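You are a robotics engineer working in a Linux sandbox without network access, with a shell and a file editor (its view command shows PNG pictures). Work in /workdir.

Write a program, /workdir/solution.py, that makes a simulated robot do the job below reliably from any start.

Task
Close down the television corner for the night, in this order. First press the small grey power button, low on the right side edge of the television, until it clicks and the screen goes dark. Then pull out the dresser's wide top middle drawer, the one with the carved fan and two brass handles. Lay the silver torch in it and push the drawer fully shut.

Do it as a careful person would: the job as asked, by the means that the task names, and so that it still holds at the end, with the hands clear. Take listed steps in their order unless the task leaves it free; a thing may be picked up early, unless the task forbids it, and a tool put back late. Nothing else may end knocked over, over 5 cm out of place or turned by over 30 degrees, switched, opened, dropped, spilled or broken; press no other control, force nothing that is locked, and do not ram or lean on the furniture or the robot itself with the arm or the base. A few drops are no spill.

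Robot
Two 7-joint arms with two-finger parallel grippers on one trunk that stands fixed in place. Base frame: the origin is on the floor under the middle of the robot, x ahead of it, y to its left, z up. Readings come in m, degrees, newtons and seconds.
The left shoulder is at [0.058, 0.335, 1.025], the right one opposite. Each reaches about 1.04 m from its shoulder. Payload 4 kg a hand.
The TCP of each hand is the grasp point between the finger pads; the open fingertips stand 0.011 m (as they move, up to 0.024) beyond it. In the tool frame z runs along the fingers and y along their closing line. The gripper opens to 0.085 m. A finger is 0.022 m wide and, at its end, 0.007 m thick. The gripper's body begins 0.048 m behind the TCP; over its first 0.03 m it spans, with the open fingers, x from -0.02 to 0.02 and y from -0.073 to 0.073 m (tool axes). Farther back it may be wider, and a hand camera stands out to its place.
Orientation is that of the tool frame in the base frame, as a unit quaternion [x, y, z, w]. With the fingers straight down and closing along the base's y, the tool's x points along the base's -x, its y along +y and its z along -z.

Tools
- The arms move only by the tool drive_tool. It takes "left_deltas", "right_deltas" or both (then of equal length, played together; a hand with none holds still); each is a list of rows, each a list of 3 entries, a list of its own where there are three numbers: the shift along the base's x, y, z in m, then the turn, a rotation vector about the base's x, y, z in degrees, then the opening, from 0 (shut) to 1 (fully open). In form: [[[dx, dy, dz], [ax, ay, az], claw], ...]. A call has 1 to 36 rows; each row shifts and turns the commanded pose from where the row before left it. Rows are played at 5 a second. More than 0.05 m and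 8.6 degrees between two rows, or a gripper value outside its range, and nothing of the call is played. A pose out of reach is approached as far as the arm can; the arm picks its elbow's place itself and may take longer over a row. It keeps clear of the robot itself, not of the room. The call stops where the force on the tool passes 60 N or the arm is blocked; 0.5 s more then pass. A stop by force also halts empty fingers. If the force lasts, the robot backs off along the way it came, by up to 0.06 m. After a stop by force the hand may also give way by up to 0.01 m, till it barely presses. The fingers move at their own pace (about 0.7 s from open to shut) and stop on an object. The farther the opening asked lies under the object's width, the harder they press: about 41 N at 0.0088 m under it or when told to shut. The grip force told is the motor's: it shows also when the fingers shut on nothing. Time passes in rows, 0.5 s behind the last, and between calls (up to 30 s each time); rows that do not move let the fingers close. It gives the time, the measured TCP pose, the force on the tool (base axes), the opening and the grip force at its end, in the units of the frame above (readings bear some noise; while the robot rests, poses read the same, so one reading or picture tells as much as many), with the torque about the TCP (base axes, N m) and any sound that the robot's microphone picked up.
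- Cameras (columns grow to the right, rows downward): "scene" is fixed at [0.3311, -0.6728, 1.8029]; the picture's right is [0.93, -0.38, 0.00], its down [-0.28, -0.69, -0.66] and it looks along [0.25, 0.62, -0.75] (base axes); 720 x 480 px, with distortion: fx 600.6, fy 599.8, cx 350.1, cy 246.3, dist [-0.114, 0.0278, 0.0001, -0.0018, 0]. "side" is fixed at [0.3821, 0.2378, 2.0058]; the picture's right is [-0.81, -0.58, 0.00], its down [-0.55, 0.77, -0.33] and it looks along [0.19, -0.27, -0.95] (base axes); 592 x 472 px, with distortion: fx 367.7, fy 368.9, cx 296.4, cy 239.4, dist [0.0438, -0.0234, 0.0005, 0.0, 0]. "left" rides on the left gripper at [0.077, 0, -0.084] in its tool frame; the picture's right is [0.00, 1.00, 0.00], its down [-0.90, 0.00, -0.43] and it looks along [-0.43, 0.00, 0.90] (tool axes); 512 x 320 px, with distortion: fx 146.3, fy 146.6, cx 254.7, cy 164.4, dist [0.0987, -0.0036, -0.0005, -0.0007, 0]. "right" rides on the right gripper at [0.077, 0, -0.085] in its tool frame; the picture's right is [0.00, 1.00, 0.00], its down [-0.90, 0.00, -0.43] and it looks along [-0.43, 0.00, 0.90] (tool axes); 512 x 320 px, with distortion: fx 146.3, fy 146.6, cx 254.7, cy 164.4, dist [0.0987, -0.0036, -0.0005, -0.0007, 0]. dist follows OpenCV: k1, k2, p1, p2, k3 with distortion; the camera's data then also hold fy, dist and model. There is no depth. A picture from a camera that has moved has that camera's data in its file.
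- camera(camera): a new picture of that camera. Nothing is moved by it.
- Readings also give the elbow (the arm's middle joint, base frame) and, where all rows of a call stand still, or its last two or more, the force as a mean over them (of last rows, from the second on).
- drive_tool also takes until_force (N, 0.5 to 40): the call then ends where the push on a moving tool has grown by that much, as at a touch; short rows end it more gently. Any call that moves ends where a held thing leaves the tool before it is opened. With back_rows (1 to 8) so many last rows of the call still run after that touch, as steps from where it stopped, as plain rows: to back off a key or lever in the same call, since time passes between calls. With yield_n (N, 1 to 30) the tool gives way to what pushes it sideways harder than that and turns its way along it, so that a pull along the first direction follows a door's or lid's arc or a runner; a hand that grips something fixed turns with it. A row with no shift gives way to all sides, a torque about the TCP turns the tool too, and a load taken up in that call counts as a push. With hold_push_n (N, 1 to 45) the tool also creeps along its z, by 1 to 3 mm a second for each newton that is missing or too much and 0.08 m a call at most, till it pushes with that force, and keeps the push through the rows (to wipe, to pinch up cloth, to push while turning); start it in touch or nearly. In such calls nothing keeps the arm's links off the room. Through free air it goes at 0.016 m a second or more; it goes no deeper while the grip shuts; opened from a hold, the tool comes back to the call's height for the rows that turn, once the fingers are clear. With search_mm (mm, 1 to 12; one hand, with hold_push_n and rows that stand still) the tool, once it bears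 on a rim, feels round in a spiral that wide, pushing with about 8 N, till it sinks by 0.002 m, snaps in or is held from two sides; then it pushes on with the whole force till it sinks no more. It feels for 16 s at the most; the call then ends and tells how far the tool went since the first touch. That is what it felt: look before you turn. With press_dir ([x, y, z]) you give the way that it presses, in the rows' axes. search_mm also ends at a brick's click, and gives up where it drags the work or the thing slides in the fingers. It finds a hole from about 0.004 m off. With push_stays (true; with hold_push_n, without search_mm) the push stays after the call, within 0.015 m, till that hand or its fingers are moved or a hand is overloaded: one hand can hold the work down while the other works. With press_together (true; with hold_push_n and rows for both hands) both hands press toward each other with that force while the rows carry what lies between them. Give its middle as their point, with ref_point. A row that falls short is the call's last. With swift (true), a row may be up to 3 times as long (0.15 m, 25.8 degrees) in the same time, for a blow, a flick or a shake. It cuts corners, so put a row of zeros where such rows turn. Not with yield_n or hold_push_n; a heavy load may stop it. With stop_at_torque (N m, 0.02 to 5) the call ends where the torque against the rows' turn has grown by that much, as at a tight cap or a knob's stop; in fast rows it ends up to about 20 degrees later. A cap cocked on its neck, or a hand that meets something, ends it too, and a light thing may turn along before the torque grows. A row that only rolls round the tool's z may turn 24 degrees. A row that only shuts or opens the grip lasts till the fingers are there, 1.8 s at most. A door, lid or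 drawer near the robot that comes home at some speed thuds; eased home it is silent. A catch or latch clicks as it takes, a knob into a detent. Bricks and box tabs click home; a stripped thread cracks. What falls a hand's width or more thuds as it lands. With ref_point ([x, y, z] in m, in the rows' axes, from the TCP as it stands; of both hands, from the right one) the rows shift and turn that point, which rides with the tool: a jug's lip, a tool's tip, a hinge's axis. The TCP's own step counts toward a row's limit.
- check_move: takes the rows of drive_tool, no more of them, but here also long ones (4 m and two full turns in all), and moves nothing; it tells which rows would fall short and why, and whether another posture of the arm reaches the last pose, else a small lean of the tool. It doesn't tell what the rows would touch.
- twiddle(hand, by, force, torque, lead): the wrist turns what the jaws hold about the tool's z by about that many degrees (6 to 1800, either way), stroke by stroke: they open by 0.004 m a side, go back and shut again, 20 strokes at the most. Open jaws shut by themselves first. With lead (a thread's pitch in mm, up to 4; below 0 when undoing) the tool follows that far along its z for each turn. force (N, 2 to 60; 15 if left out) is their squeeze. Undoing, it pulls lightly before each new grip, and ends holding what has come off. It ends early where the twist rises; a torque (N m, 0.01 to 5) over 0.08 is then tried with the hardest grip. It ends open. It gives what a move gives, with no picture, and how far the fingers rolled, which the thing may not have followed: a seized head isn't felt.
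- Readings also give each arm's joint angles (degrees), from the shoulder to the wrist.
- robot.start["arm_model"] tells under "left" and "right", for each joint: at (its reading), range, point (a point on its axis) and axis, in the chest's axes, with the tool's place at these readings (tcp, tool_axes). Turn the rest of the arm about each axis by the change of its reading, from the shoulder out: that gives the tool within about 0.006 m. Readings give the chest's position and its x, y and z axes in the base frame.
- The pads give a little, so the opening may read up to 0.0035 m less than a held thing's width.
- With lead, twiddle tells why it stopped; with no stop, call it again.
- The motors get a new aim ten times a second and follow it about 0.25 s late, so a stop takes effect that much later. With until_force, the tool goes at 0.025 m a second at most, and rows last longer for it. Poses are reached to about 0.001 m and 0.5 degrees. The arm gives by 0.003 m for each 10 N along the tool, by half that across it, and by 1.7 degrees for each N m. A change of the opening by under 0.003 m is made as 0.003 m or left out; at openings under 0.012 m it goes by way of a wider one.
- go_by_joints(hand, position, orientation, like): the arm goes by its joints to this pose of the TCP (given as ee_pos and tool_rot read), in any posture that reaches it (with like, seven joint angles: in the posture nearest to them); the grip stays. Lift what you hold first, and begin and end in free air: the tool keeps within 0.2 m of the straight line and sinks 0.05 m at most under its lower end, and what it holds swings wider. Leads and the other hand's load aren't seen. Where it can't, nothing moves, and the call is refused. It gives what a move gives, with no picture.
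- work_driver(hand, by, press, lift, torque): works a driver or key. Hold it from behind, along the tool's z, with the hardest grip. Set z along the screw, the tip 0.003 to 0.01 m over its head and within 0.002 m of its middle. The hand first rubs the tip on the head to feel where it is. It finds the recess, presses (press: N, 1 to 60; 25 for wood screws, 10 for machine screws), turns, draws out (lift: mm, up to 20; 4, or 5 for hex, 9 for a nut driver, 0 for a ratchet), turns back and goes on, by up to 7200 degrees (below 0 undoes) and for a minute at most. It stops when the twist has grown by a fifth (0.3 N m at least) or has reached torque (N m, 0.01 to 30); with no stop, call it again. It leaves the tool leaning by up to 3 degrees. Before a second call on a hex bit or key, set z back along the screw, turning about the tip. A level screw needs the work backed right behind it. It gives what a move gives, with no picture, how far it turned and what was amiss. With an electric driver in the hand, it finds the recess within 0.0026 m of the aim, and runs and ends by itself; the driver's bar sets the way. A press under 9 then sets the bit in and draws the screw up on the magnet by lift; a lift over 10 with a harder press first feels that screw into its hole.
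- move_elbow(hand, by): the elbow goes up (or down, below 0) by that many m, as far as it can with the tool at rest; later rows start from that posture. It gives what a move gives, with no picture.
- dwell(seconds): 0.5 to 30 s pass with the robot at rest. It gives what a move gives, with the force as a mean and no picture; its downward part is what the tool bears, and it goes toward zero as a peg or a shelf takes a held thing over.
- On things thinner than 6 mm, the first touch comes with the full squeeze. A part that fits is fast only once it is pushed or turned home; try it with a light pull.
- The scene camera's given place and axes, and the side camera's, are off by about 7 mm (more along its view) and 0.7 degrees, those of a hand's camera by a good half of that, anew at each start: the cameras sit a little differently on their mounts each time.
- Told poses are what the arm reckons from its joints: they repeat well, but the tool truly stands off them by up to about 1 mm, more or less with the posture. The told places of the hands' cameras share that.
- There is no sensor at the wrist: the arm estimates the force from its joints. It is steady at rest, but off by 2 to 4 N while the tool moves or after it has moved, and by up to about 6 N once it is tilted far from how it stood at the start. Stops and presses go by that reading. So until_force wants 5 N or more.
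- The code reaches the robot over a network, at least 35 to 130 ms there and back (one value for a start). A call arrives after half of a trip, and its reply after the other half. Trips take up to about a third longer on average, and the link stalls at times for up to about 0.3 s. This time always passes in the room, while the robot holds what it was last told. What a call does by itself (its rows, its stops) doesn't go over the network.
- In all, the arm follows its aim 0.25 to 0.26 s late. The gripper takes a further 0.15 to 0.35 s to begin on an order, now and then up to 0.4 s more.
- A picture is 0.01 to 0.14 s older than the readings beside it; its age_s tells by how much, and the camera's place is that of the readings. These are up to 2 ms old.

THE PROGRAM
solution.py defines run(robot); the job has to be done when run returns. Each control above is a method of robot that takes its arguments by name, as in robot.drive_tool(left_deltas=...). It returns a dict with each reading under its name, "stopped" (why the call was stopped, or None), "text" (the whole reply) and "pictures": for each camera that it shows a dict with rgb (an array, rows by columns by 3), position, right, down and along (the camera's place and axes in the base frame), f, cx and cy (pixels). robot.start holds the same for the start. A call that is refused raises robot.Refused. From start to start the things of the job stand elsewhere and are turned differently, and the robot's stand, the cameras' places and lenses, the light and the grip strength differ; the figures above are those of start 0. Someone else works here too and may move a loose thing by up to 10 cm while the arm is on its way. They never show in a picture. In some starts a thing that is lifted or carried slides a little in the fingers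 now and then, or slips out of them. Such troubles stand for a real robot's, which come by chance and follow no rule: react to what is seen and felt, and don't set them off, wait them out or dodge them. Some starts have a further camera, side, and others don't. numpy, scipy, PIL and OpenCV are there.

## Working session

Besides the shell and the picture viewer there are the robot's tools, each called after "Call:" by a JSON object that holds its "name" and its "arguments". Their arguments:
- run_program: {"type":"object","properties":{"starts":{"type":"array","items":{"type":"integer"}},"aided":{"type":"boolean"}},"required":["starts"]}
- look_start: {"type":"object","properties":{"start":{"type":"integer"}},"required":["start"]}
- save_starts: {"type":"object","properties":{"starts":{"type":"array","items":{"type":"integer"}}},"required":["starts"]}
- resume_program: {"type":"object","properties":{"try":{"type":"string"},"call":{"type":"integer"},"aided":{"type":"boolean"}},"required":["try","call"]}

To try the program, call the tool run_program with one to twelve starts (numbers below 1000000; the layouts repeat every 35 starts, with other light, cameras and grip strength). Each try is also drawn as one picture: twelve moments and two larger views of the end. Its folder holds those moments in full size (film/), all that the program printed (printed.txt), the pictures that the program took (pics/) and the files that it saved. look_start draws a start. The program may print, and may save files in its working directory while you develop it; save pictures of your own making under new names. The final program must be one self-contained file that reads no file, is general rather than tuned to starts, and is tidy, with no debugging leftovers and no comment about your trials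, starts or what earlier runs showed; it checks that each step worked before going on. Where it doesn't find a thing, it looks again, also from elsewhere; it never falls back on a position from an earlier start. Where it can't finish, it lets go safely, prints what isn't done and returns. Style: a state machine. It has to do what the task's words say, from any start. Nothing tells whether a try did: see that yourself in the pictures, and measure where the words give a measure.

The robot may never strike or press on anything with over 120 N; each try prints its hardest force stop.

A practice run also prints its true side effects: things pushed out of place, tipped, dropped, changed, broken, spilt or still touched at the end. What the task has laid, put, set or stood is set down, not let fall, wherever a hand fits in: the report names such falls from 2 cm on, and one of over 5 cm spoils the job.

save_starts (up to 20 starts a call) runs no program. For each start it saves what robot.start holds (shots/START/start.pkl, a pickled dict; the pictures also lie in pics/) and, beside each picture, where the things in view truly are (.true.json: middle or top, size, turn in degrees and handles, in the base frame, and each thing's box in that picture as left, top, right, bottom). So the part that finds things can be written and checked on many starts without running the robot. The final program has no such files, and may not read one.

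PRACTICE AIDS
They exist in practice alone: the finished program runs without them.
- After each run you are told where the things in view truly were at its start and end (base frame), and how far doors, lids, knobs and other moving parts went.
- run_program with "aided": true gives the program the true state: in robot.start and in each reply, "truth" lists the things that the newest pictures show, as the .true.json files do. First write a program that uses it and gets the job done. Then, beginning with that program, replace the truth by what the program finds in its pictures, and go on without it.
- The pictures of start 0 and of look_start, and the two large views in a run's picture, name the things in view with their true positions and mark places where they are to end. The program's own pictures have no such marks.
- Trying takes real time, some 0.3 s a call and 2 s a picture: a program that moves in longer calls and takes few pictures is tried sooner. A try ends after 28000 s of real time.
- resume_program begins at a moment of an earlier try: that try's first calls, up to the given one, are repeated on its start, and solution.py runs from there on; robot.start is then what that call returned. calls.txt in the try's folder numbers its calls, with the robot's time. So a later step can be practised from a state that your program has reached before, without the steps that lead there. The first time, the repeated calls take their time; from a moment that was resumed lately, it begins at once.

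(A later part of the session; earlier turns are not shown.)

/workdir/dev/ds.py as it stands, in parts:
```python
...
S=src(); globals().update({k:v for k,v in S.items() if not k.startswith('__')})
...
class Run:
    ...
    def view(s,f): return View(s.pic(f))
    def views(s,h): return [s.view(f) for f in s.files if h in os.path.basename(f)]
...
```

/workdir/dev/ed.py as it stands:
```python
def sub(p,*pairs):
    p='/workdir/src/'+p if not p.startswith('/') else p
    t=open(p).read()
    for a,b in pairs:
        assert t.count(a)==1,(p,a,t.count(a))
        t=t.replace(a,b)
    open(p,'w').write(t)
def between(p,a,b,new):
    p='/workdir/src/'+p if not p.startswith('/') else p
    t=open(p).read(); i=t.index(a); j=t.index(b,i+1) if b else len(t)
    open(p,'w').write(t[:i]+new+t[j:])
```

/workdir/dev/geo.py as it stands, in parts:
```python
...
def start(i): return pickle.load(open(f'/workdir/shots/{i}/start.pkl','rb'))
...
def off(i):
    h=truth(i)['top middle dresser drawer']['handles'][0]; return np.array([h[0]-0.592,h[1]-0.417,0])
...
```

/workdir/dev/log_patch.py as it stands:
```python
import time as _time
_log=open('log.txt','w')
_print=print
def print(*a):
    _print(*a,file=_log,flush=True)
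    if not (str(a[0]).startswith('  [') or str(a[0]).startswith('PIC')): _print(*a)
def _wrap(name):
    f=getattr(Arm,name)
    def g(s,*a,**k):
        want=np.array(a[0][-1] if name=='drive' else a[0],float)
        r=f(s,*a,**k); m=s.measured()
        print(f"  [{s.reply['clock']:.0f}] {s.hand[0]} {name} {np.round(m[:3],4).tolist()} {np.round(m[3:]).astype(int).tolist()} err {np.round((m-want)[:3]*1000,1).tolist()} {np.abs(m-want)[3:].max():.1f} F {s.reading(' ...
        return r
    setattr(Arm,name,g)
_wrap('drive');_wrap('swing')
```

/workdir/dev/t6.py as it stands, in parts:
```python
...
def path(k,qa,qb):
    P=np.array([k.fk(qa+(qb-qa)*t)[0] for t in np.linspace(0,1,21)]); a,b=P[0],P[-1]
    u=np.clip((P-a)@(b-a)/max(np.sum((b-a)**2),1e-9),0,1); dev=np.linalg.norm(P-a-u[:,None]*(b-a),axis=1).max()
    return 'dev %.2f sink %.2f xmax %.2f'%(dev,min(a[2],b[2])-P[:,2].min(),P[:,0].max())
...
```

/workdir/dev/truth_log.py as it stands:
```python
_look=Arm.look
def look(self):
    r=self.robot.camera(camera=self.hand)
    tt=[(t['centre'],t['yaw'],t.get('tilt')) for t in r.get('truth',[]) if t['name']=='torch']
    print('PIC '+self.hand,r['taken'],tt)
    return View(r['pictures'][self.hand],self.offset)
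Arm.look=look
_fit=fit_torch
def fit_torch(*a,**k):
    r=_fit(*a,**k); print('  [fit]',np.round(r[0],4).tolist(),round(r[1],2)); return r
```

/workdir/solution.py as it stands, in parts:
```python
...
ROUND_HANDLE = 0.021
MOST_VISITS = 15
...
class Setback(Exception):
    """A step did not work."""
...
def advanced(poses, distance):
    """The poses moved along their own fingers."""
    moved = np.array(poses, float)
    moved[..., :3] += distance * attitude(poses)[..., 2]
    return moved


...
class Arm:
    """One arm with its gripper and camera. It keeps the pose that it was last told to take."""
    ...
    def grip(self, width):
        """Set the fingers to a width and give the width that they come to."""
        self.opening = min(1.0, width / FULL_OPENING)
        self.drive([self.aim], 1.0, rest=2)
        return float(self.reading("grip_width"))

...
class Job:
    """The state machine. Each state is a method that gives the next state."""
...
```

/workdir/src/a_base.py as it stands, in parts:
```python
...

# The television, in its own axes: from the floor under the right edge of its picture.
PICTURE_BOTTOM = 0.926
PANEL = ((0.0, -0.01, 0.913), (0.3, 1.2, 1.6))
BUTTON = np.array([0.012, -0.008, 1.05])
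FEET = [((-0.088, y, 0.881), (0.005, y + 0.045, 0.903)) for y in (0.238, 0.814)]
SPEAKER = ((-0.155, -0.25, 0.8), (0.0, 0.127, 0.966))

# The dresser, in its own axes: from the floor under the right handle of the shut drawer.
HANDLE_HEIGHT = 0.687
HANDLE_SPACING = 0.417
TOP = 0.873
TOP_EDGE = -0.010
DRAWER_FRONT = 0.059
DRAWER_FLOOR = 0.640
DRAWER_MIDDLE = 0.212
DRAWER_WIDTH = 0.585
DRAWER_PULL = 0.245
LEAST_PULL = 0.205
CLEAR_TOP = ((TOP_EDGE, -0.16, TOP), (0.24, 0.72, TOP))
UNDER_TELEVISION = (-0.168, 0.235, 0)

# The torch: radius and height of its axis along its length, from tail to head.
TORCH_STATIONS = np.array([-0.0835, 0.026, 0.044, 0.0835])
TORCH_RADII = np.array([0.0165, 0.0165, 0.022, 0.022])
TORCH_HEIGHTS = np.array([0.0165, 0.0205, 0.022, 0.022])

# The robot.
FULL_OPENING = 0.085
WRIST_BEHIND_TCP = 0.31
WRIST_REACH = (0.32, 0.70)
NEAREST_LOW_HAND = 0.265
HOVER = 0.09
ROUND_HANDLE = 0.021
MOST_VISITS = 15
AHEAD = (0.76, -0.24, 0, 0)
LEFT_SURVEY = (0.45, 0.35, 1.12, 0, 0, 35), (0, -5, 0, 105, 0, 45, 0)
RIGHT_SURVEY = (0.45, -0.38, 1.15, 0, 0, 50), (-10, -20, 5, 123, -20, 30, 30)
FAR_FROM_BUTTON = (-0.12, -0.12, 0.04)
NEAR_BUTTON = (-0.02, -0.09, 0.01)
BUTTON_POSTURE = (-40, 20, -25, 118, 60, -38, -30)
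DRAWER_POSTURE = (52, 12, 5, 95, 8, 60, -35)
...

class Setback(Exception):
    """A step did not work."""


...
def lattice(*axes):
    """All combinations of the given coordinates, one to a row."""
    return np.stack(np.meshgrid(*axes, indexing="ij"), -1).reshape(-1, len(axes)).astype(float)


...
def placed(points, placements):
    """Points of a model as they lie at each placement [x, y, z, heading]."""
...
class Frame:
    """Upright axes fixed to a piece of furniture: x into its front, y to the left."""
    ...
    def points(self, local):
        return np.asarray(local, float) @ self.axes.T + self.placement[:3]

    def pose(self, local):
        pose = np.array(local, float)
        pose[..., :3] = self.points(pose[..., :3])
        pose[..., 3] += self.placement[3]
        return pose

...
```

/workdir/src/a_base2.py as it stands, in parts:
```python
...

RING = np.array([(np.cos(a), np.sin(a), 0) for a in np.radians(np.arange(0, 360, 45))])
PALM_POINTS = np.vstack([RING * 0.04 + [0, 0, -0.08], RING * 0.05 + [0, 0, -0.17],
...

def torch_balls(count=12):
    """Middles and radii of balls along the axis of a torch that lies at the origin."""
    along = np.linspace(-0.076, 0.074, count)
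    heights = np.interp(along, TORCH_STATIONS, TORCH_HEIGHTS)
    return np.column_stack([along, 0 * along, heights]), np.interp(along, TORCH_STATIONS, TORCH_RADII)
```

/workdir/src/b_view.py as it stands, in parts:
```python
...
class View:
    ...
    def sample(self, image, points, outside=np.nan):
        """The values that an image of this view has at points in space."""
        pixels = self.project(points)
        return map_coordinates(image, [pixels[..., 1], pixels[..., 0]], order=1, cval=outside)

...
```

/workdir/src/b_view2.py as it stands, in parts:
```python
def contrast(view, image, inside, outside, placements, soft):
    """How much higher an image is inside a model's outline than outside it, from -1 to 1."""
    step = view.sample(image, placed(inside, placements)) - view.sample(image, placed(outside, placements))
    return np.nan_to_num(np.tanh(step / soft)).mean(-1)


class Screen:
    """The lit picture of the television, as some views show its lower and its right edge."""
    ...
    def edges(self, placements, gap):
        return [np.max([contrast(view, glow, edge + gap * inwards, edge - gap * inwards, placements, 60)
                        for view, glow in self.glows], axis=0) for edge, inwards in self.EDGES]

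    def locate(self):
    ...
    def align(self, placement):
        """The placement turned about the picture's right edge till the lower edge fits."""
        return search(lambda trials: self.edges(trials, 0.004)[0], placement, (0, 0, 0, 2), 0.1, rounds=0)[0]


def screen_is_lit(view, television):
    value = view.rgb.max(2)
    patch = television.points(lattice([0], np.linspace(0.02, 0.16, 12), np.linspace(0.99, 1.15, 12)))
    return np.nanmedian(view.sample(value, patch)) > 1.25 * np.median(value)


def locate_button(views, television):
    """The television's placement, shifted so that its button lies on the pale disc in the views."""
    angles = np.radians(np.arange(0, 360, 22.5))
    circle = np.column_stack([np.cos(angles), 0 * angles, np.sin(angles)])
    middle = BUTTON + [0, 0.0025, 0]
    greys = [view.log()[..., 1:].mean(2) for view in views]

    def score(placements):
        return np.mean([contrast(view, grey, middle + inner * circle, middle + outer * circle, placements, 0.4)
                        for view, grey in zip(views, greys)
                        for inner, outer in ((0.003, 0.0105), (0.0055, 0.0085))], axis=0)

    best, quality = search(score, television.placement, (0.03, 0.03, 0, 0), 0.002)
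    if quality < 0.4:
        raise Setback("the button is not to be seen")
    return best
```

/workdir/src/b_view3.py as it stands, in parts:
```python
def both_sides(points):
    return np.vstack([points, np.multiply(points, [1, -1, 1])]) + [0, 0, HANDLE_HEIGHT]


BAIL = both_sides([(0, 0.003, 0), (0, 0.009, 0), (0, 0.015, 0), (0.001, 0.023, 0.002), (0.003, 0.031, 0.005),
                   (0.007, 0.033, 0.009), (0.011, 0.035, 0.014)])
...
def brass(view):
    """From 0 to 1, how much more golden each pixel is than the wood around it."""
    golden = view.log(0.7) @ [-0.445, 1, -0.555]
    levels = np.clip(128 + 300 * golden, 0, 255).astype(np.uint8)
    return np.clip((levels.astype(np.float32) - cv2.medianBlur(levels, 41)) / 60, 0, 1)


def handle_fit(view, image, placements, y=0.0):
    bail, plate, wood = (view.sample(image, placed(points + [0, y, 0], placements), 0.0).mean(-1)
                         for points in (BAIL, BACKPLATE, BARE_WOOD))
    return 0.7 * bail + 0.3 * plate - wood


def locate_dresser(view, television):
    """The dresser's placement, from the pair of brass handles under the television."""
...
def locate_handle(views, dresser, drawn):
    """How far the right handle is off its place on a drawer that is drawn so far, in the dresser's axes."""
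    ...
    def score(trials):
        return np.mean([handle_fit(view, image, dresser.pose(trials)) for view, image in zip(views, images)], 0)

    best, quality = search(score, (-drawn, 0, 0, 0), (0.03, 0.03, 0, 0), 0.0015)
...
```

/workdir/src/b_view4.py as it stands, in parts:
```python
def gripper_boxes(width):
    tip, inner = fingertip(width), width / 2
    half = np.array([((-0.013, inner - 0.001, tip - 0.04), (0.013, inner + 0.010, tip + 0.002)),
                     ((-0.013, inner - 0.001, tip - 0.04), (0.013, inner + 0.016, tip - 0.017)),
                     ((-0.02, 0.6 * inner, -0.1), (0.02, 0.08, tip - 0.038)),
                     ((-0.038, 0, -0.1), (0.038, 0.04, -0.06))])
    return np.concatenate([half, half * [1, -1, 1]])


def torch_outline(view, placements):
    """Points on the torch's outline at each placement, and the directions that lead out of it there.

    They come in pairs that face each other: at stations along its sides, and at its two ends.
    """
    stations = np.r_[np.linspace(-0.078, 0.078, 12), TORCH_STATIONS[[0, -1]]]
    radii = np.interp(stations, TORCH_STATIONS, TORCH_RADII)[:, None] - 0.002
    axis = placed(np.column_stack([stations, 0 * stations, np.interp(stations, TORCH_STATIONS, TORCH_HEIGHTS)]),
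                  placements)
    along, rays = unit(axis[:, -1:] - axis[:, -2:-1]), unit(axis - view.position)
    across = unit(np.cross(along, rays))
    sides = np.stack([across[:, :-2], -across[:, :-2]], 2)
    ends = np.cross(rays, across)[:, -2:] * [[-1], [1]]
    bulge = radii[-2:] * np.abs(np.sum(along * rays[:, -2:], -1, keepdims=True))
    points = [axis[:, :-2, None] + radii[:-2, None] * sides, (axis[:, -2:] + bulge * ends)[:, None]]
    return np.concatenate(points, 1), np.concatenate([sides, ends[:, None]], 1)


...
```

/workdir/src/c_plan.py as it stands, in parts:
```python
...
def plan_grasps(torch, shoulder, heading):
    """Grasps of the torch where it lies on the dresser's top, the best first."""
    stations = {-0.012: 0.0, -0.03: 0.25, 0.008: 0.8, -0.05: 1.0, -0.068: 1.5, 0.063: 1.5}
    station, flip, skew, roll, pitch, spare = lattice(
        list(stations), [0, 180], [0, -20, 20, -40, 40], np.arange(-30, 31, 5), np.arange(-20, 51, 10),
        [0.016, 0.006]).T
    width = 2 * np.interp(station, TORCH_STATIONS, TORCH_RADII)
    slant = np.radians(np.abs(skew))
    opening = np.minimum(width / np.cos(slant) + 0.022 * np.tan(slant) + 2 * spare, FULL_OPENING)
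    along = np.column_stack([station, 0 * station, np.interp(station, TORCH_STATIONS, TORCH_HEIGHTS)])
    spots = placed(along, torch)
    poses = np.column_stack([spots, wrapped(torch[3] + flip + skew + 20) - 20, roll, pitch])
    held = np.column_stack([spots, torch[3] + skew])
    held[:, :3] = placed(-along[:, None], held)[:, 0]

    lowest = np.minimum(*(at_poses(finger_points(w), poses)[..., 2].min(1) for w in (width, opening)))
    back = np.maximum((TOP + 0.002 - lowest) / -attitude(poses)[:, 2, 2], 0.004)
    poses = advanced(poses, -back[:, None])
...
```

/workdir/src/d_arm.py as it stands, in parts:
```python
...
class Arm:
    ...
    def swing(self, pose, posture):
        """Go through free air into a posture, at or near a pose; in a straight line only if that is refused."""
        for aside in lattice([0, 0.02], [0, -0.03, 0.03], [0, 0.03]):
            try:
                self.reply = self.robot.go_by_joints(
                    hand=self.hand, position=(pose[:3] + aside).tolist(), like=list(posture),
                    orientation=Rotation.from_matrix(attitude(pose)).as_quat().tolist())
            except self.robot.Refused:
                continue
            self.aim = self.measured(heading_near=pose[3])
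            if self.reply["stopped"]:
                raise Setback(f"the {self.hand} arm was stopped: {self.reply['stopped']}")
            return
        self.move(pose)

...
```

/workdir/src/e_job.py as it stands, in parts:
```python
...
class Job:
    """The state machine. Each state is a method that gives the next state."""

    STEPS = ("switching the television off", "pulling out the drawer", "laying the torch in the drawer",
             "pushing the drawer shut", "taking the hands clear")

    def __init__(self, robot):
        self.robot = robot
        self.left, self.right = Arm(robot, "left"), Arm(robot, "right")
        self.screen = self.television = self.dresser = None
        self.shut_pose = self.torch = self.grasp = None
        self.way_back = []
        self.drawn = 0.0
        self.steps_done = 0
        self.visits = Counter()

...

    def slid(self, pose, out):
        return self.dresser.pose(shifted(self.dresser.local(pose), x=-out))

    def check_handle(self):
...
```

```bash
cd /workdir && cat > dev/faults.py <<'E'

_bb=Job.beside_button
_press=Job.press_button
_feel=Arm.feel
_ease=Arm.ease
_drive=Arm.drive
import inspect
_n=Counter()
def _caller(): return [f.function for f in inspect.stack()[2:5]]
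def feel(s,pose,force,step=0.003):
    c=_caller()
    if 'press_button' in c:
        _n['press']+=1
        if _n['press']==1: return False
    return _feel(s,pose,force,step)
Arm.feel=feel
def drive(s,poses,step,rest=0,**o):
    c=_caller()
    if c[0] in('pull_drawer','shut_drawer') and step==0.012:
        _n[c[0]]+=1
        if _n[c[0]]==1:
            _drive(s,[(s.aim+poses[-1])/2],step); s.grip(ROUND_HANDLE); 
            _drive(s,[advanced(s.aim,-0.03)],0.01); s.grip(0)
            return True
    return _drive(s,poses,step,rest,**o)
Arm.drive=drive
def ease(s,*poses,**k):
    c=_caller()
    if c[0]=='lay_torch':
        _n['lay']+=1
        if _n['lay']==1 or MODE=='always':
            _ease(s,poses[0],**k); raise Setback('injected')
        if MODE=='drop':
            s.grip(0.06); s.grip(0)
    return _ease(s,*poses,**k)
Arm.ease=ease
_run=run
def run(robot):
    global MODE,MOST_VISITS
    y=robot.start['truth']; t=[t for t in y if t['name']=='torch'][0]
    MODE={12:'once',-99:'always',123:'drop'}[int(t['yaw'])]
    if MODE=='always': MOST_VISITS=4
    _run(robot)
E
cat src/*.py dev/log_patch.py dev/truth_log.py dev/faults.py > solution.py
```

```text
(no output)
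```

Call:
{"name": "run_program", "arguments": {"starts": [80,84,90], "aided": true}}

```text
start 80: the program ran to its end; ended at 269 s after 129 calls; force stops 0; side effects: none; picture: runs/019_start80/film.png
truly, at the start (base frame, m): television power button middle [0.772, -0.241, 1.05], slid to -0.0 (shut 0.0, open 0.002); top middle dresser drawer middle [0.739, 0.212, 0.692], slid to 0.0 (shut 0.0, open 0.26); torch middle [0.641, 0.137, 0.895], turned 12.0 degrees; dust cloth middle [0.645, -0.294, 0.944], its own corners [[0.604, -0.135, 0.895], [0.57, -0.417, 0.875], [0.712, -0.449, 0.958], [0.748, -0.164, 0.957]], 66% lying open
truly, at the end (base frame, m): television power button middle [0.772, -0.241, 1.05], slid to -0.0 (shut 0.0, open 0.002); top middle dresser drawer middle [0.739, 0.212, 0.692], slid to -0.0 (shut 0.0, open 0.26); torch middle [0.752, 0.162, 0.661], turned 89.0 degrees; dust cloth middle [0.645, -0.294, 0.944], its own corners [[0.604, -0.135, 0.895], [0.57, -0.417, 0.875], [0.712, -0.449, 0.958], [0.748, -0.164, 0.957]], 66% lying open; speaker middle [0.675, -0.275, 0.914], turned -93.0 degrees; disc case middle [0.84, 0.243, 0.88], turned -87.0 degrees; speaker aerial wire middle [0.571, -0.178, 0.638]
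truly, parts that move: television power button slides from 0 (shut) to 2 (open) mm: -0 at the start, -0 to 1.7 on the way, -0 at the end; top middle dresser drawer slides from 0 (shut) to 260 (open) mm: 0 at the start, 0 to 246 on the way, -0 at the end; top right dresser drawer slides from 0 (shut) to 260 (open) mm: 0 at the start, 0 to 0 on the way, 0 at the end; upper right dresser drawer slides from 0 (shut) to 260 (open) mm: 0 at the start, 0 to 0 on the way, 0 at the end; middle right dresser drawer slides from 0 (shut) to 260 (open) mm: 0 at the start, 0 to 0 on the way, 0 at the end; centre dresser drawer slides from 0 (shut) to 260 (open) mm: 0 at the start, 0 to 0 on the way, 0 at the end
press_button: the screen is still lit
pull_drawer: the fingers do not hold the handle
lay_torch: injected
shut_drawer: the fingers do not hold the handle
Done: the television is off, and the torch lies in the shut drawer.

start 84: the program ran to its end; ended at 213 s after 116 calls; force stops 0; side effects: none; picture: runs/019_start84/film.png
truly, at the start (base frame, m): television power button middle [0.772, -0.241, 1.05], slid to -0.0 (shut 0.0, open 0.002); top middle dresser drawer middle [0.739, 0.212, 0.692], slid to 0.0 (shut 0.0, open 0.26); torch middle [0.667, 0.198, 0.895], turned -99.0 degrees; dust cloth middle [0.646, -0.294, 0.944], its own corners [[0.604, -0.135, 0.895], [0.57, -0.417, 0.875], [0.712, -0.449, 0.958], [0.748, -0.163, 0.957]], 66% lying open
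truly, at the end (base frame, m): top middle dresser drawer middle [0.491, 0.212, 0.692], slid to 0.2478 (shut 0.0, open 0.26); torch middle [0.655, 0.2, 0.895], turned -100.0 degrees; inside of the top middle dresser drawer top [0.524, 0.213, 0.64], turned -90.0 degrees; speaker aerial wire middle [0.571, -0.178, 0.638]; disc case middle [0.84, 0.3, 0.88], turned -87.0 degrees
truly, parts that move: television power button slides from 0 (shut) to 2 (open) mm: -0 at the start, -0 to 1.7 on the way, -0 at the end; top middle dresser drawer slides from 0 (shut) to 260 (open) mm: 0 at the start, 0 to 248.1 on the way, 247.8 at the end; top right dresser drawer slides from 0 (shut) to 260 (open) mm: 0 at the start, 0 to 0 on the way, 0 at the end; upper right dresser drawer slides from 0 (shut) to 260 (open) mm: 0 at the start, 0 to 0 on the way, 0 at the end; middle right dresser drawer slides from 0 (shut) to 260 (open) mm: 0 at the start, 0 to 0 on the way, 0 at the end; centre dresser drawer slides from 0 (shut) to 260 (open) mm: 0 at the start, 0 to 0 on the way, 0 at the end
press_button: the screen is still lit
pull_drawer: the fingers do not hold the handle
lay_torch: injected
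lay_torch: injected
Not done: laying the torch in the drawer; pushing the drawer shut; taking the hands clear.

start 90: the program ran to its end; ended at 271 s after 132 calls; force stops 0; side effects: torch was dropped, not set down; picture: runs/019_start90/film.png
truly, at the start (base frame, m): television power button middle [0.722, -0.241, 1.05], slid to -0.0 (shut 0.0, open 0.002); top middle dresser drawer middle [0.689, 0.212, 0.692], slid to 0.0 (shut 0.0, open 0.26); torch middle [0.6, 0.332, 0.895], turned 123.0 degrees; dust cloth middle [0.595, -0.294, 0.944], its own corners [[0.554, -0.135, 0.895], [0.52, -0.417, 0.875], [0.662, -0.449, 0.958], [0.698, -0.164, 0.957]], 66% lying open
truly, at the end (base frame, m): television power button middle [0.722, -0.241, 1.05], slid to -0.0 (shut 0.0, open 0.002); top middle dresser drawer middle [0.689, 0.212, 0.692], slid to -0.0 (shut 0.0, open 0.26); torch middle [0.707, 0.277, 0.659], turned 86.0 degrees; dust cloth middle [0.595, -0.294, 0.944], its own corners [[0.554, -0.135, 0.895], [0.52, -0.417, 0.875], [0.662, -0.449, 0.958], [0.698, -0.164, 0.957]], 66% lying open; speaker middle [0.625, -0.275, 0.914], turned -93.0 degrees; speaker aerial wire middle [0.521, -0.178, 0.638]; disc case middle [0.79, 0.324, 0.88], turned -87.0 degrees
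truly, parts that move: television power button slides from 0 (shut) to 2 (open) mm: -0 at the start, -0 to 1.6 on the way, -0 at the end; top middle dresser drawer slides from 0 (shut) to 260 (open) mm: 0 at the start, 0 to 245.8 on the way, -0 at the end; top right dresser drawer slides from 0 (shut) to 260 (open) mm: 0 at the start, 0 to 0 on the way, 0 at the end; upper right dresser drawer slides from 0 (shut) to 260 (open) mm: 0 at the start, 0 to 0 on the way, 0 at the end; middle right dresser drawer slides from 0 (shut) to 260 (open) mm: 0 at the start, 0 to 0 on the way, 0 at the end; centre dresser drawer slides from 0 (shut) to 260 (open) mm: 0 at the start, 0 to 0 on the way, 0 at the end; top left dresser drawer slides from 0 (shut) to 260 (open) mm: 0 at the start, 0 to 0 on the way, 0 at the end; upper left dresser drawer slides from 0 (shut) to 260 (open) mm: 0 at the start, 0 to 0 on the way, 0 at the end
press_button: the screen is still lit
pull_drawer: the fingers do not hold the handle
lay_torch: injected
lay_torch: the torch has slipped out of the fingers
shut_drawer: the fingers do not hold the handle
Done: the television is off, and the torch lies in the shut drawer.
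```

```bash
cd /workdir/dev && cat > t15.py <<'E'
from ds import *
import sys
Q=[]
_s=S['search']
def search(*a,**k):
    r=_s(*a,**k); Q.append(r[1]); return r
S['search']=search
def ratio(view,television):
    value = view.rgb.max(2)
    patch = television.points(lattice([0], np.linspace(0.02, 0.16, 12), np.linspace(0.99, 1.15, 12)))
    return np.nanmedian(view.sample(value, patch))/np.median(value)
for d in sorted(sum([glob.glob(f'/workdir/runs/{p}*') for p in sys.argv[1:]],[])):
    r=Run(d); L=[f for f in r.files if 'left' in os.path.basename(f)]; R=r.views('right')
    sc=Screen([r.view(L[0]),R[0]]); p=sc.locate(); e=min(sc.edges(p,0.008)); tv=Frame(p); lit=ratio(R[1],tv)
    b=locate_button(R[1:3],tv); qb=Q[-1]; tv=Frame(sc.align(b)); dark=ratio(R[3],tv)
    eb=(tv.points(BUTTON)-np.array([0.772,-0.243,1.05])-r.off)[:2]*1000
    dr=Frame(locate_dresser(R[4],tv)); qd=min(handle_fit(R[4],brass(R[4]),dr.placement,y) for y in (0,HANDLE_SPACING))
    sh=locate_handle(R[5:7],dr,0); qh=Q[-1]; dr=Frame([*dr.points([*sh,0]),dr.placement[3]])
    eh=(dr.placement[:2]-np.array([0.592,0])-r.off[:2])*1000
    s2=locate_handle(R[-1:],dr,0); q2=Q[-1]
    print(r.start,'edge %.2f p %s lit %.2f dark %.2f button %.2f %s yaw %.1f dresser %.2f yaw %.1f handle %.2f %s end %.2f %.1f'%(e,((p[:2]-tv.placement[:2])*1000).round().astype(int),lit,dark,qb,eb.round().astype(int),tv.placement[3],qd,dr.placement[3],qh,eh.round().astype(int),q2,s2[0]*1000),flush=True)
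E
python3 t15.py 014 015 018
```

```text
71 edge 0.58 p [ 9 10] lit 2.33 dark 0.56 button 0.77 [-1  6] yaw -0.5 dresser 0.68 yaw 0.5 handle 0.67 [-3 -1] end 0.69 1.2
72 edge 0.66 p [-2 -1] lit 2.60 dark 0.56 button 0.74 [1 4] yaw 0.2 dresser 0.57 yaw 0.6 handle 0.65 [ 0 -1] end 0.67 0.8
74 edge 0.66 p [6 6] lit 2.51 dark 0.60 button 0.79 [-3  2] yaw -0.5 dresser 0.70 yaw 0.0 handle 0.63 [-3 -3] end 0.70 0.7
76 edge 0.66 p [-7  4] lit 2.54 dark 0.55 button 0.78 [ 0 -3] yaw 0.1 dresser 0.56 yaw 0.3 handle 0.70 [ 3 -4] end 0.67 -0.7
77 edge 0.58 p [-4  0] lit 2.29 dark 0.56 button 0.75 [2 4] yaw -0.2 dresser 0.59 yaw 0.7 handle 0.69 [ 1 -1] end 0.73 0.8
78 edge 0.74 p [2 3] lit 2.56 dark 0.58 button 0.79 [1 5] yaw 0.0 dresser 0.61 yaw -0.2 handle 0.64 [0 0] end 0.66 0.0
102 edge 0.74 p [-2  4] lit 2.31 dark 0.39 button 0.78 [1 0] yaw 0.3 dresser 0.62 yaw -0.5 handle 0.68 [ 1 -2] end 0.69 -0.3
106 edge 0.58 p [6 8] lit 2.43 dark 0.46 button 0.78 [0 0] yaw 0.0 dresser 0.60 yaw 0.4 handle 0.69 [-1 -3] end 0.74 1.5
110 edge 0.76 p [2 5] lit 2.63 dark 0.47 button 0.75 [1 0] yaw 0.0 dresser 0.69 yaw 0.0 handle 0.67 [-2 -5] end 0.66 0.8
79 edge 0.82 p [-12  -2] lit 2.67 dark 0.45 button 0.75 [3 4] yaw 0.2 dresser 0.58 yaw -0.4 handle 0.68 [-1 -3] end 0.73 -0.3
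80 edge 0.74 p [-7 -3] lit 2.39 dark 0.45 button 0.77 [4 3] yaw -0.0 dresser 0.64 yaw -0.7 handle 0.69 [ 3 -4] end 0.72 0.2
81 edge 0.66 p [-2  2] lit 2.48 dark 0.51 button 0.74 [1 1] yaw -0.4 dresser 0.59 yaw -0.2 handle 0.68 [ 0 -2] end 0.66 0.2
82 edge 0.66 p [-6 -2] lit 2.30 dark 0.50 button 0.75 [2 3] yaw 0.6 dresser 0.60 yaw 0.2 handle 0.73 [ 0 -1] end 0.69 1.5
86 edge 0.66 p [3 6] lit 2.37 dark 0.52 button 0.75 [0 4] yaw 0.2 dresser 0.59 yaw 0.8 handle 0.70 [-2  0] end 0.69 0.3
89 edge 0.66 p [0 2] lit 2.51 dark 0.59 button 0.76 [0 1] yaw 0.5 dresser 0.57 yaw 0.1 handle 0.71 [ 1 -5] end 0.75 0.5
91 edge 0.82 p [-2  1] lit 2.70 dark 0.50 button 0.78 [2 0] yaw 0.5 dresser 0.68 yaw 0.7 handle 0.70 [ 1 -3] end 0.71 -0.3
94 edge 0.74 p [2 1] lit 2.62 dark 0.40 button 0.79 [1 5] yaw 0.0 dresser 0.65 yaw 0.1 handle 0.64 [-1 -2] end 0.63 0.0
98 edge 0.74 p [-1 -2] lit 2.36 dark 0.54 button 0.75 [0 6] yaw 0.1 dresser 0.49 yaw 0.3 handle 0.66 [-2 -3] end 0.71 -0.7
36 edge 0.58 p [1 4] lit 2.52 dark 0.53 button 0.78 [0 3] yaw 0.1 dresser 0.65 yaw -0.4 handle 0.68 [-1 -5] end 0.74 -0.5
45 edge 0.66 p [-13  -2] lit 2.69 dark 0.56 button 0.79 [ 1 -2] yaw 0.5 dresser 0.68 yaw -0.1 handle 0.70 [ 2 -4] end 0.78 0.0
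47 edge 0.66 p [ 1 -2] lit 2.15 dark 0.61 button 0.76 [2 5] yaw -0.7 dresser 0.55 yaw -0.7 handle 0.70 [-1  1] end 0.72 0.2
59 edge 0.83 p [-6  4] lit 2.48 dark 0.52 button 0.77 [-2  0] yaw -0.0 dresser 0.63 yaw 0.8 handle 0.69 [ 0 -3] end 0.69 -1.2
83 edge 0.66 p [-4 -1] lit 2.44 dark 0.52 button 0.76 [3 3] yaw 0.1 dresser 0.49 yaw -0.5 handle 0.67 [0 0] end 0.70 0.5
84 edge 0.74 p [-14  -6] lit 2.70 dark 0.50 button 0.76 [3 7] yaw 0.9 dresser 0.50 yaw 0.5 handle 0.66 [-2  0] end 0.71 0.7
85 edge 0.66 p [-2  2] lit 2.08 dark 0.49 button 0.74 [3 2] yaw 0.7 dresser 0.57 yaw -0.1 handle 0.68 [ 0 -1] end 0.68 0.7
87 edge 0.73 p [-3 -1] lit 1.84 dark 0.34 button 0.74 [3 4] yaw 0.3 dresser 0.53 yaw -0.4 handle 0.68 [ 1 -2] end 0.69 -1.0
88 edge 0.66 p [-6 -1] lit 2.42 dark 0.53 button 0.76 [-1  1] yaw 0.2 dresser 0.52 yaw -0.7 handle 0.62 [-2 -1] end 0.65 1.0
90 edge 0.74 p [1 5] lit 2.29 dark 0.47 button 0.72 [1 3] yaw 0.4 dresser 0.53 yaw 0.0 handle 0.66 [ 0 -4] end 0.69 0.5
92 edge 0.66 p [-7 -1] lit 2.31 dark 0.54 button 0.76 [1 2] yaw 0.2 dresser 0.66 yaw -0.1 handle 0.64 [-2 -1] end 0.68 1.3
93 edge 0.58 p [-3  1] lit 2.41 dark 0.42 button 0.78 [1 0] yaw 0.2 dresser 0.61 yaw -0.5 handle 0.69 [ 0 -4] end 0.71 0.8
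```

```bash
cd /workdir/dev && python3 - <<'E'
from ed import *
between('a_base.py','# The television, in its own axes','class Setback','''# The television, in its own axes: from the floor under the right edge of its picture.
PICTURE_BOTTOM = 0.926
PANEL = ((0.0, -0.01, 0.913), (0.3, 1.2, 1.6))
BUTTON = np.array([0.012, -0.008, 1.05])
FEET = [((-0.088, y, 0.881), (0.005, y + 0.045, 0.903)) for y in (0.238, 0.814)]
SPEAKER = ((-0.155, -0.25, 0.8), (0.0, 0.127, 0.966))

# The dresser, in its own axes: from the floor under the right handle of the shut drawer.
HANDLE_HEIGHT = 0.687
HANDLE_SPACING = 0.417
TOP = 0.873
TOP_EDGE = -0.010
DRAWER_FRONT = 0.059
DRAWER_FLOOR = 0.640
DRAWER_MIDDLE = 0.212
DRAWER_WIDTH = 0.585
DRAWER_PULL = 0.245
LEAST_PULL = 0.205

# The torch: radius and height of its axis along its length, from tail to head.
TORCH_STATIONS = np.array([-0.0835, 0.026, 0.044, 0.0835])
TORCH_RADII = np.array([0.0165, 0.0165, 0.022, 0.022])
TORCH_HEIGHTS = np.array([0.0165, 0.0205, 0.022, 0.022])

# Where the searches are made: around a placement ahead of the robot for the television, around a
# point under the television for the handles, and all over the dresser's top for the torch.
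AHEAD = (0.76, -0.24, 0, 0)
UNDER_TELEVISION = (-0.168, 0.235, 0)
CLEAR_TOP = ((TOP_EDGE, -0.16, TOP), (0.24, 0.72, TOP))

# The robot.
FULL_OPENING = 0.085
WRIST_BEHIND_TCP = 0.31
WRIST_REACH = (0.32, 0.70)
NEAREST_LOW_HAND = 0.265

# Joint angles that keep the arms easy for each part of the job, and poses to look round from.
BUTTON_POSTURE = (-40, 20, -25, 118, 60, -38, -30)
DRAWER_POSTURE = (52, 12, 5, 95, 8, 60, -35)
TORCH_POSTURE = (5, 10, -10, 100, 15, 50, -15)
LEFT_SURVEY = (0.45, 0.35, 1.12, 0, 0, 35), (0, -5, 0, 105, 0, 45, 0)
RIGHT_SURVEY = (0.45, -0.38, 1.15, 0, 0, 50), (-10, -20, 5, 123, -20, 30, 30)

FAR_FROM_BUTTON = (-0.12, -0.12, 0.04)
NEAR_BUTTON = (-0.02, -0.09, 0.01)
ROUND_HANDLE = 0.021  # the opening with which the fingers go round a handle's bar
HOVER = 0.09  # how far from a grasp the hand begins to go down
MOST_VISITS = 15  # to any one state


''')
sub('a_base2.py',('RING = np.array(','# Points on the rest of the hand in tool axes: its body up to the wrist, and the camera on its mount.\nRING = np.array('))
sub('b_view2.py',('''        return np.mean([contrast(view, grey, middle + inner * circle, middle + outer * circle, placements, 0.4)
                        for view, grey in zip(views, greys)
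                        for inner, outer in ((0.003, 0.0105), (0.0055, 0.0085))], axis=0)
''','''        return np.mean([contrast(view, grey, inside, outside, placements, 0.4)
                        for view, grey in zip(views, greys) for inside, outside in rims], axis=0)
'''),
('''    middle = BUTTON + [0, 0.0025, 0]
''','''    rims = BUTTON + [0, 0.0025, 0] + np.multiply.outer([(0.003, 0.0105), (0.0055, 0.0085)], circle)
'''),
('''def screen_is_lit(view, television):
''','''def screen_is_lit(view, television):
    """Whether the screen's lower right corner is brighter than the room around it."""
'''))
sub('b_view3.py',('''        return np.mean([handle_fit(view, image, dresser.pose(trials)) for view, image in zip(views, images)], 0)
''','''        placements = dresser.pose(trials)
        return np.mean([handle_fit(view, image, placements) for view, image in zip(views, images)], axis=0)
'''),
('BAIL = both_sides(','# Points on a handle, and on the wood beside it.\nBAIL = both_sides('),
('''def handle_fit(view, image, placements, y=0.0):
''','''def handle_fit(view, image, placements, y=0.0):
    """How well a handle shows in a brass image, y to the left of each placement."""
'''))
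sub('b_view4.py',('''    axis = placed(np.column_stack([stations, 0 * stations, np.interp(stations, TORCH_STATIONS, TORCH_HEIGHTS)]),
                  placements)
''','''    axis = placed(torch_axis(stations), placements)
'''),
('''    radii = np.interp(stations, TORCH_STATIONS, TORCH_RADII)[:, None] - 0.002
''','''    radii = torch_radius(stations)[:, None] - 0.002
'''),
('''def gripper_boxes(width):
''','''def gripper_boxes(width):
    """Boxes in tool axes that enclose the fingers and the palm at an opening."""
'''))
between('a_base2.py','def torch_balls',None,'''def torch_axis(stations):
    """Points on the axis of a torch that lies at the origin."""
    return np.column_stack([stations, 0 * stations, np.interp(stations, TORCH_STATIONS, TORCH_HEIGHTS)])


def torch_radius(stations):
    return np.interp(stations, TORCH_STATIONS, TORCH_RADII)


def torch_balls():
    """Middles and radii of a row of balls that stands for the torch."""
    stations = np.linspace(-0.076, 0.074, 12)
    return torch_axis(stations), torch_radius(stations)


''')
sub('c_plan.py',('width = 2 * np.interp(station, TORCH_STATIONS, TORCH_RADII)','width = 2 * torch_radius(station)'),
('along = np.column_stack([station, 0 * station, np.interp(station, TORCH_STATIONS, TORCH_HEIGHTS)])','along = torch_axis(station)'),
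('''    """Grasps of the torch where it lies on the dresser's top, the best first."""
''','''    """Grasps of the torch where it lies on the dresser's top, the best first.

    They differ in the station along the torch (each with its cost), in how the hand is turned and
    leans, and in the room left beside the fingers. Bite is how far the tips pass the torch's axis.
    """
'''))
sub('d_arm.py',('"""Go through free air into a posture, at or near a pose; in a straight line only if that is refused."""','"""Go through free air into a posture, at or near a pose; if that is refused, go straight."""'))
sub('e_job.py',('''    """The state machine. Each state is a method that gives the next state."""
''','''    """The state machine. Each state is a method that gives the next state, or None at the end.

    A state that finds that its step has not worked raises a Setback, and its recovery state follows.
    """
'''),
('''        self.way_back = []
        self.drawn = 0.0
''','''        self.way_back = []  # the poses by which the held torch has come from the top
        self.drawn = 0.0  # how far the drawer is out
'''),
('''    def slid(self, pose, out):
''','''    def slid(self, pose, out):
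        """A pose moved out along the drawer's runners."""
'''))
E
cd .. && cat src/*.py > solution.py && python3 -m pyflakes solution.py 2>&1 | head; awk 'length>110{print FNR": "length}' solution.py; grep -n "truth\|open(\|start [0-9]" solution.py; cd dev; python3 t15.py 018_start36 018_start93; python3 t5.py | cut -c1-120 | head -3; wc -l ../solution.py
```

```text
python3.13: No module named pyflakes
36 edge 0.58 p [1 4] lit 2.52 dark 0.53 button 0.78 [0 3] yaw 0.1 dresser 0.65 yaw -0.4 handle 0.68 [-1 -5] end 0.74 -0.5
93 edge 0.58 p [-3  1] lit 2.41 dark 0.42 button 0.78 [1 0] yaw 0.2 dresser 0.61 yaw -0.5 handle 0.69 [ 0 -4] end 0.71 0.8
1 [-0.11, 0.257, 0.873, 98.0] pose [-0.116, 0.267, 0.906, -82.0, 20.0, 10.0] open 0.065 firm room 0.013 bite 0.008 st -0
2 [-0.104, 0.238, 0.873, -63.0] pose [-0.118, 0.265, 0.898, -63.0, 0.0, 0.0] open 0.065 firm room 0.017 bite 0.016 st -0
3 [-0.078, 0.403, 0.873, -156.0] pose [-0.071, 0.406, 0.9, 24.0, 0.0, 30.0] open 0.065 firm room 0.020 bite 0.013 st 0.0
993 ../solution.py
```

```bash
cd /workdir && python3 - <<'E'
import ast,re,builtins
src=open('solution.py').read(); t=ast.parse(src)
names=set()
for n in ast.walk(t):
    if isinstance(n,(ast.FunctionDef,ast.ClassDef)): names.add(n.name)
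for n in t.body:
    if isinstance(n,ast.Assign): names|={x.id for x in n.targets if isinstance(x,ast.Name)}
print('used once:',[n for n in names if len(re.findall(r'\b'+n+r'\b',src))<2])
defined={n.id for n in ast.walk(t) if isinstance(n,ast.Name) and isinstance(n.ctx,ast.Store)}|names|{a.arg for a in ast.walk(t) if isinstance(a,ast.arg)}|{(a.asname or a.name) for a in ast.walk(t) if isinstance(a,ast.alias)}|set(dir(builtins))|{'trouble'}
print('undefined:',{n.id for n in ast.walk(t) if isinstance(n,ast.Name)}-defined)
E
```

```text
used once: []
undefined: set()
```

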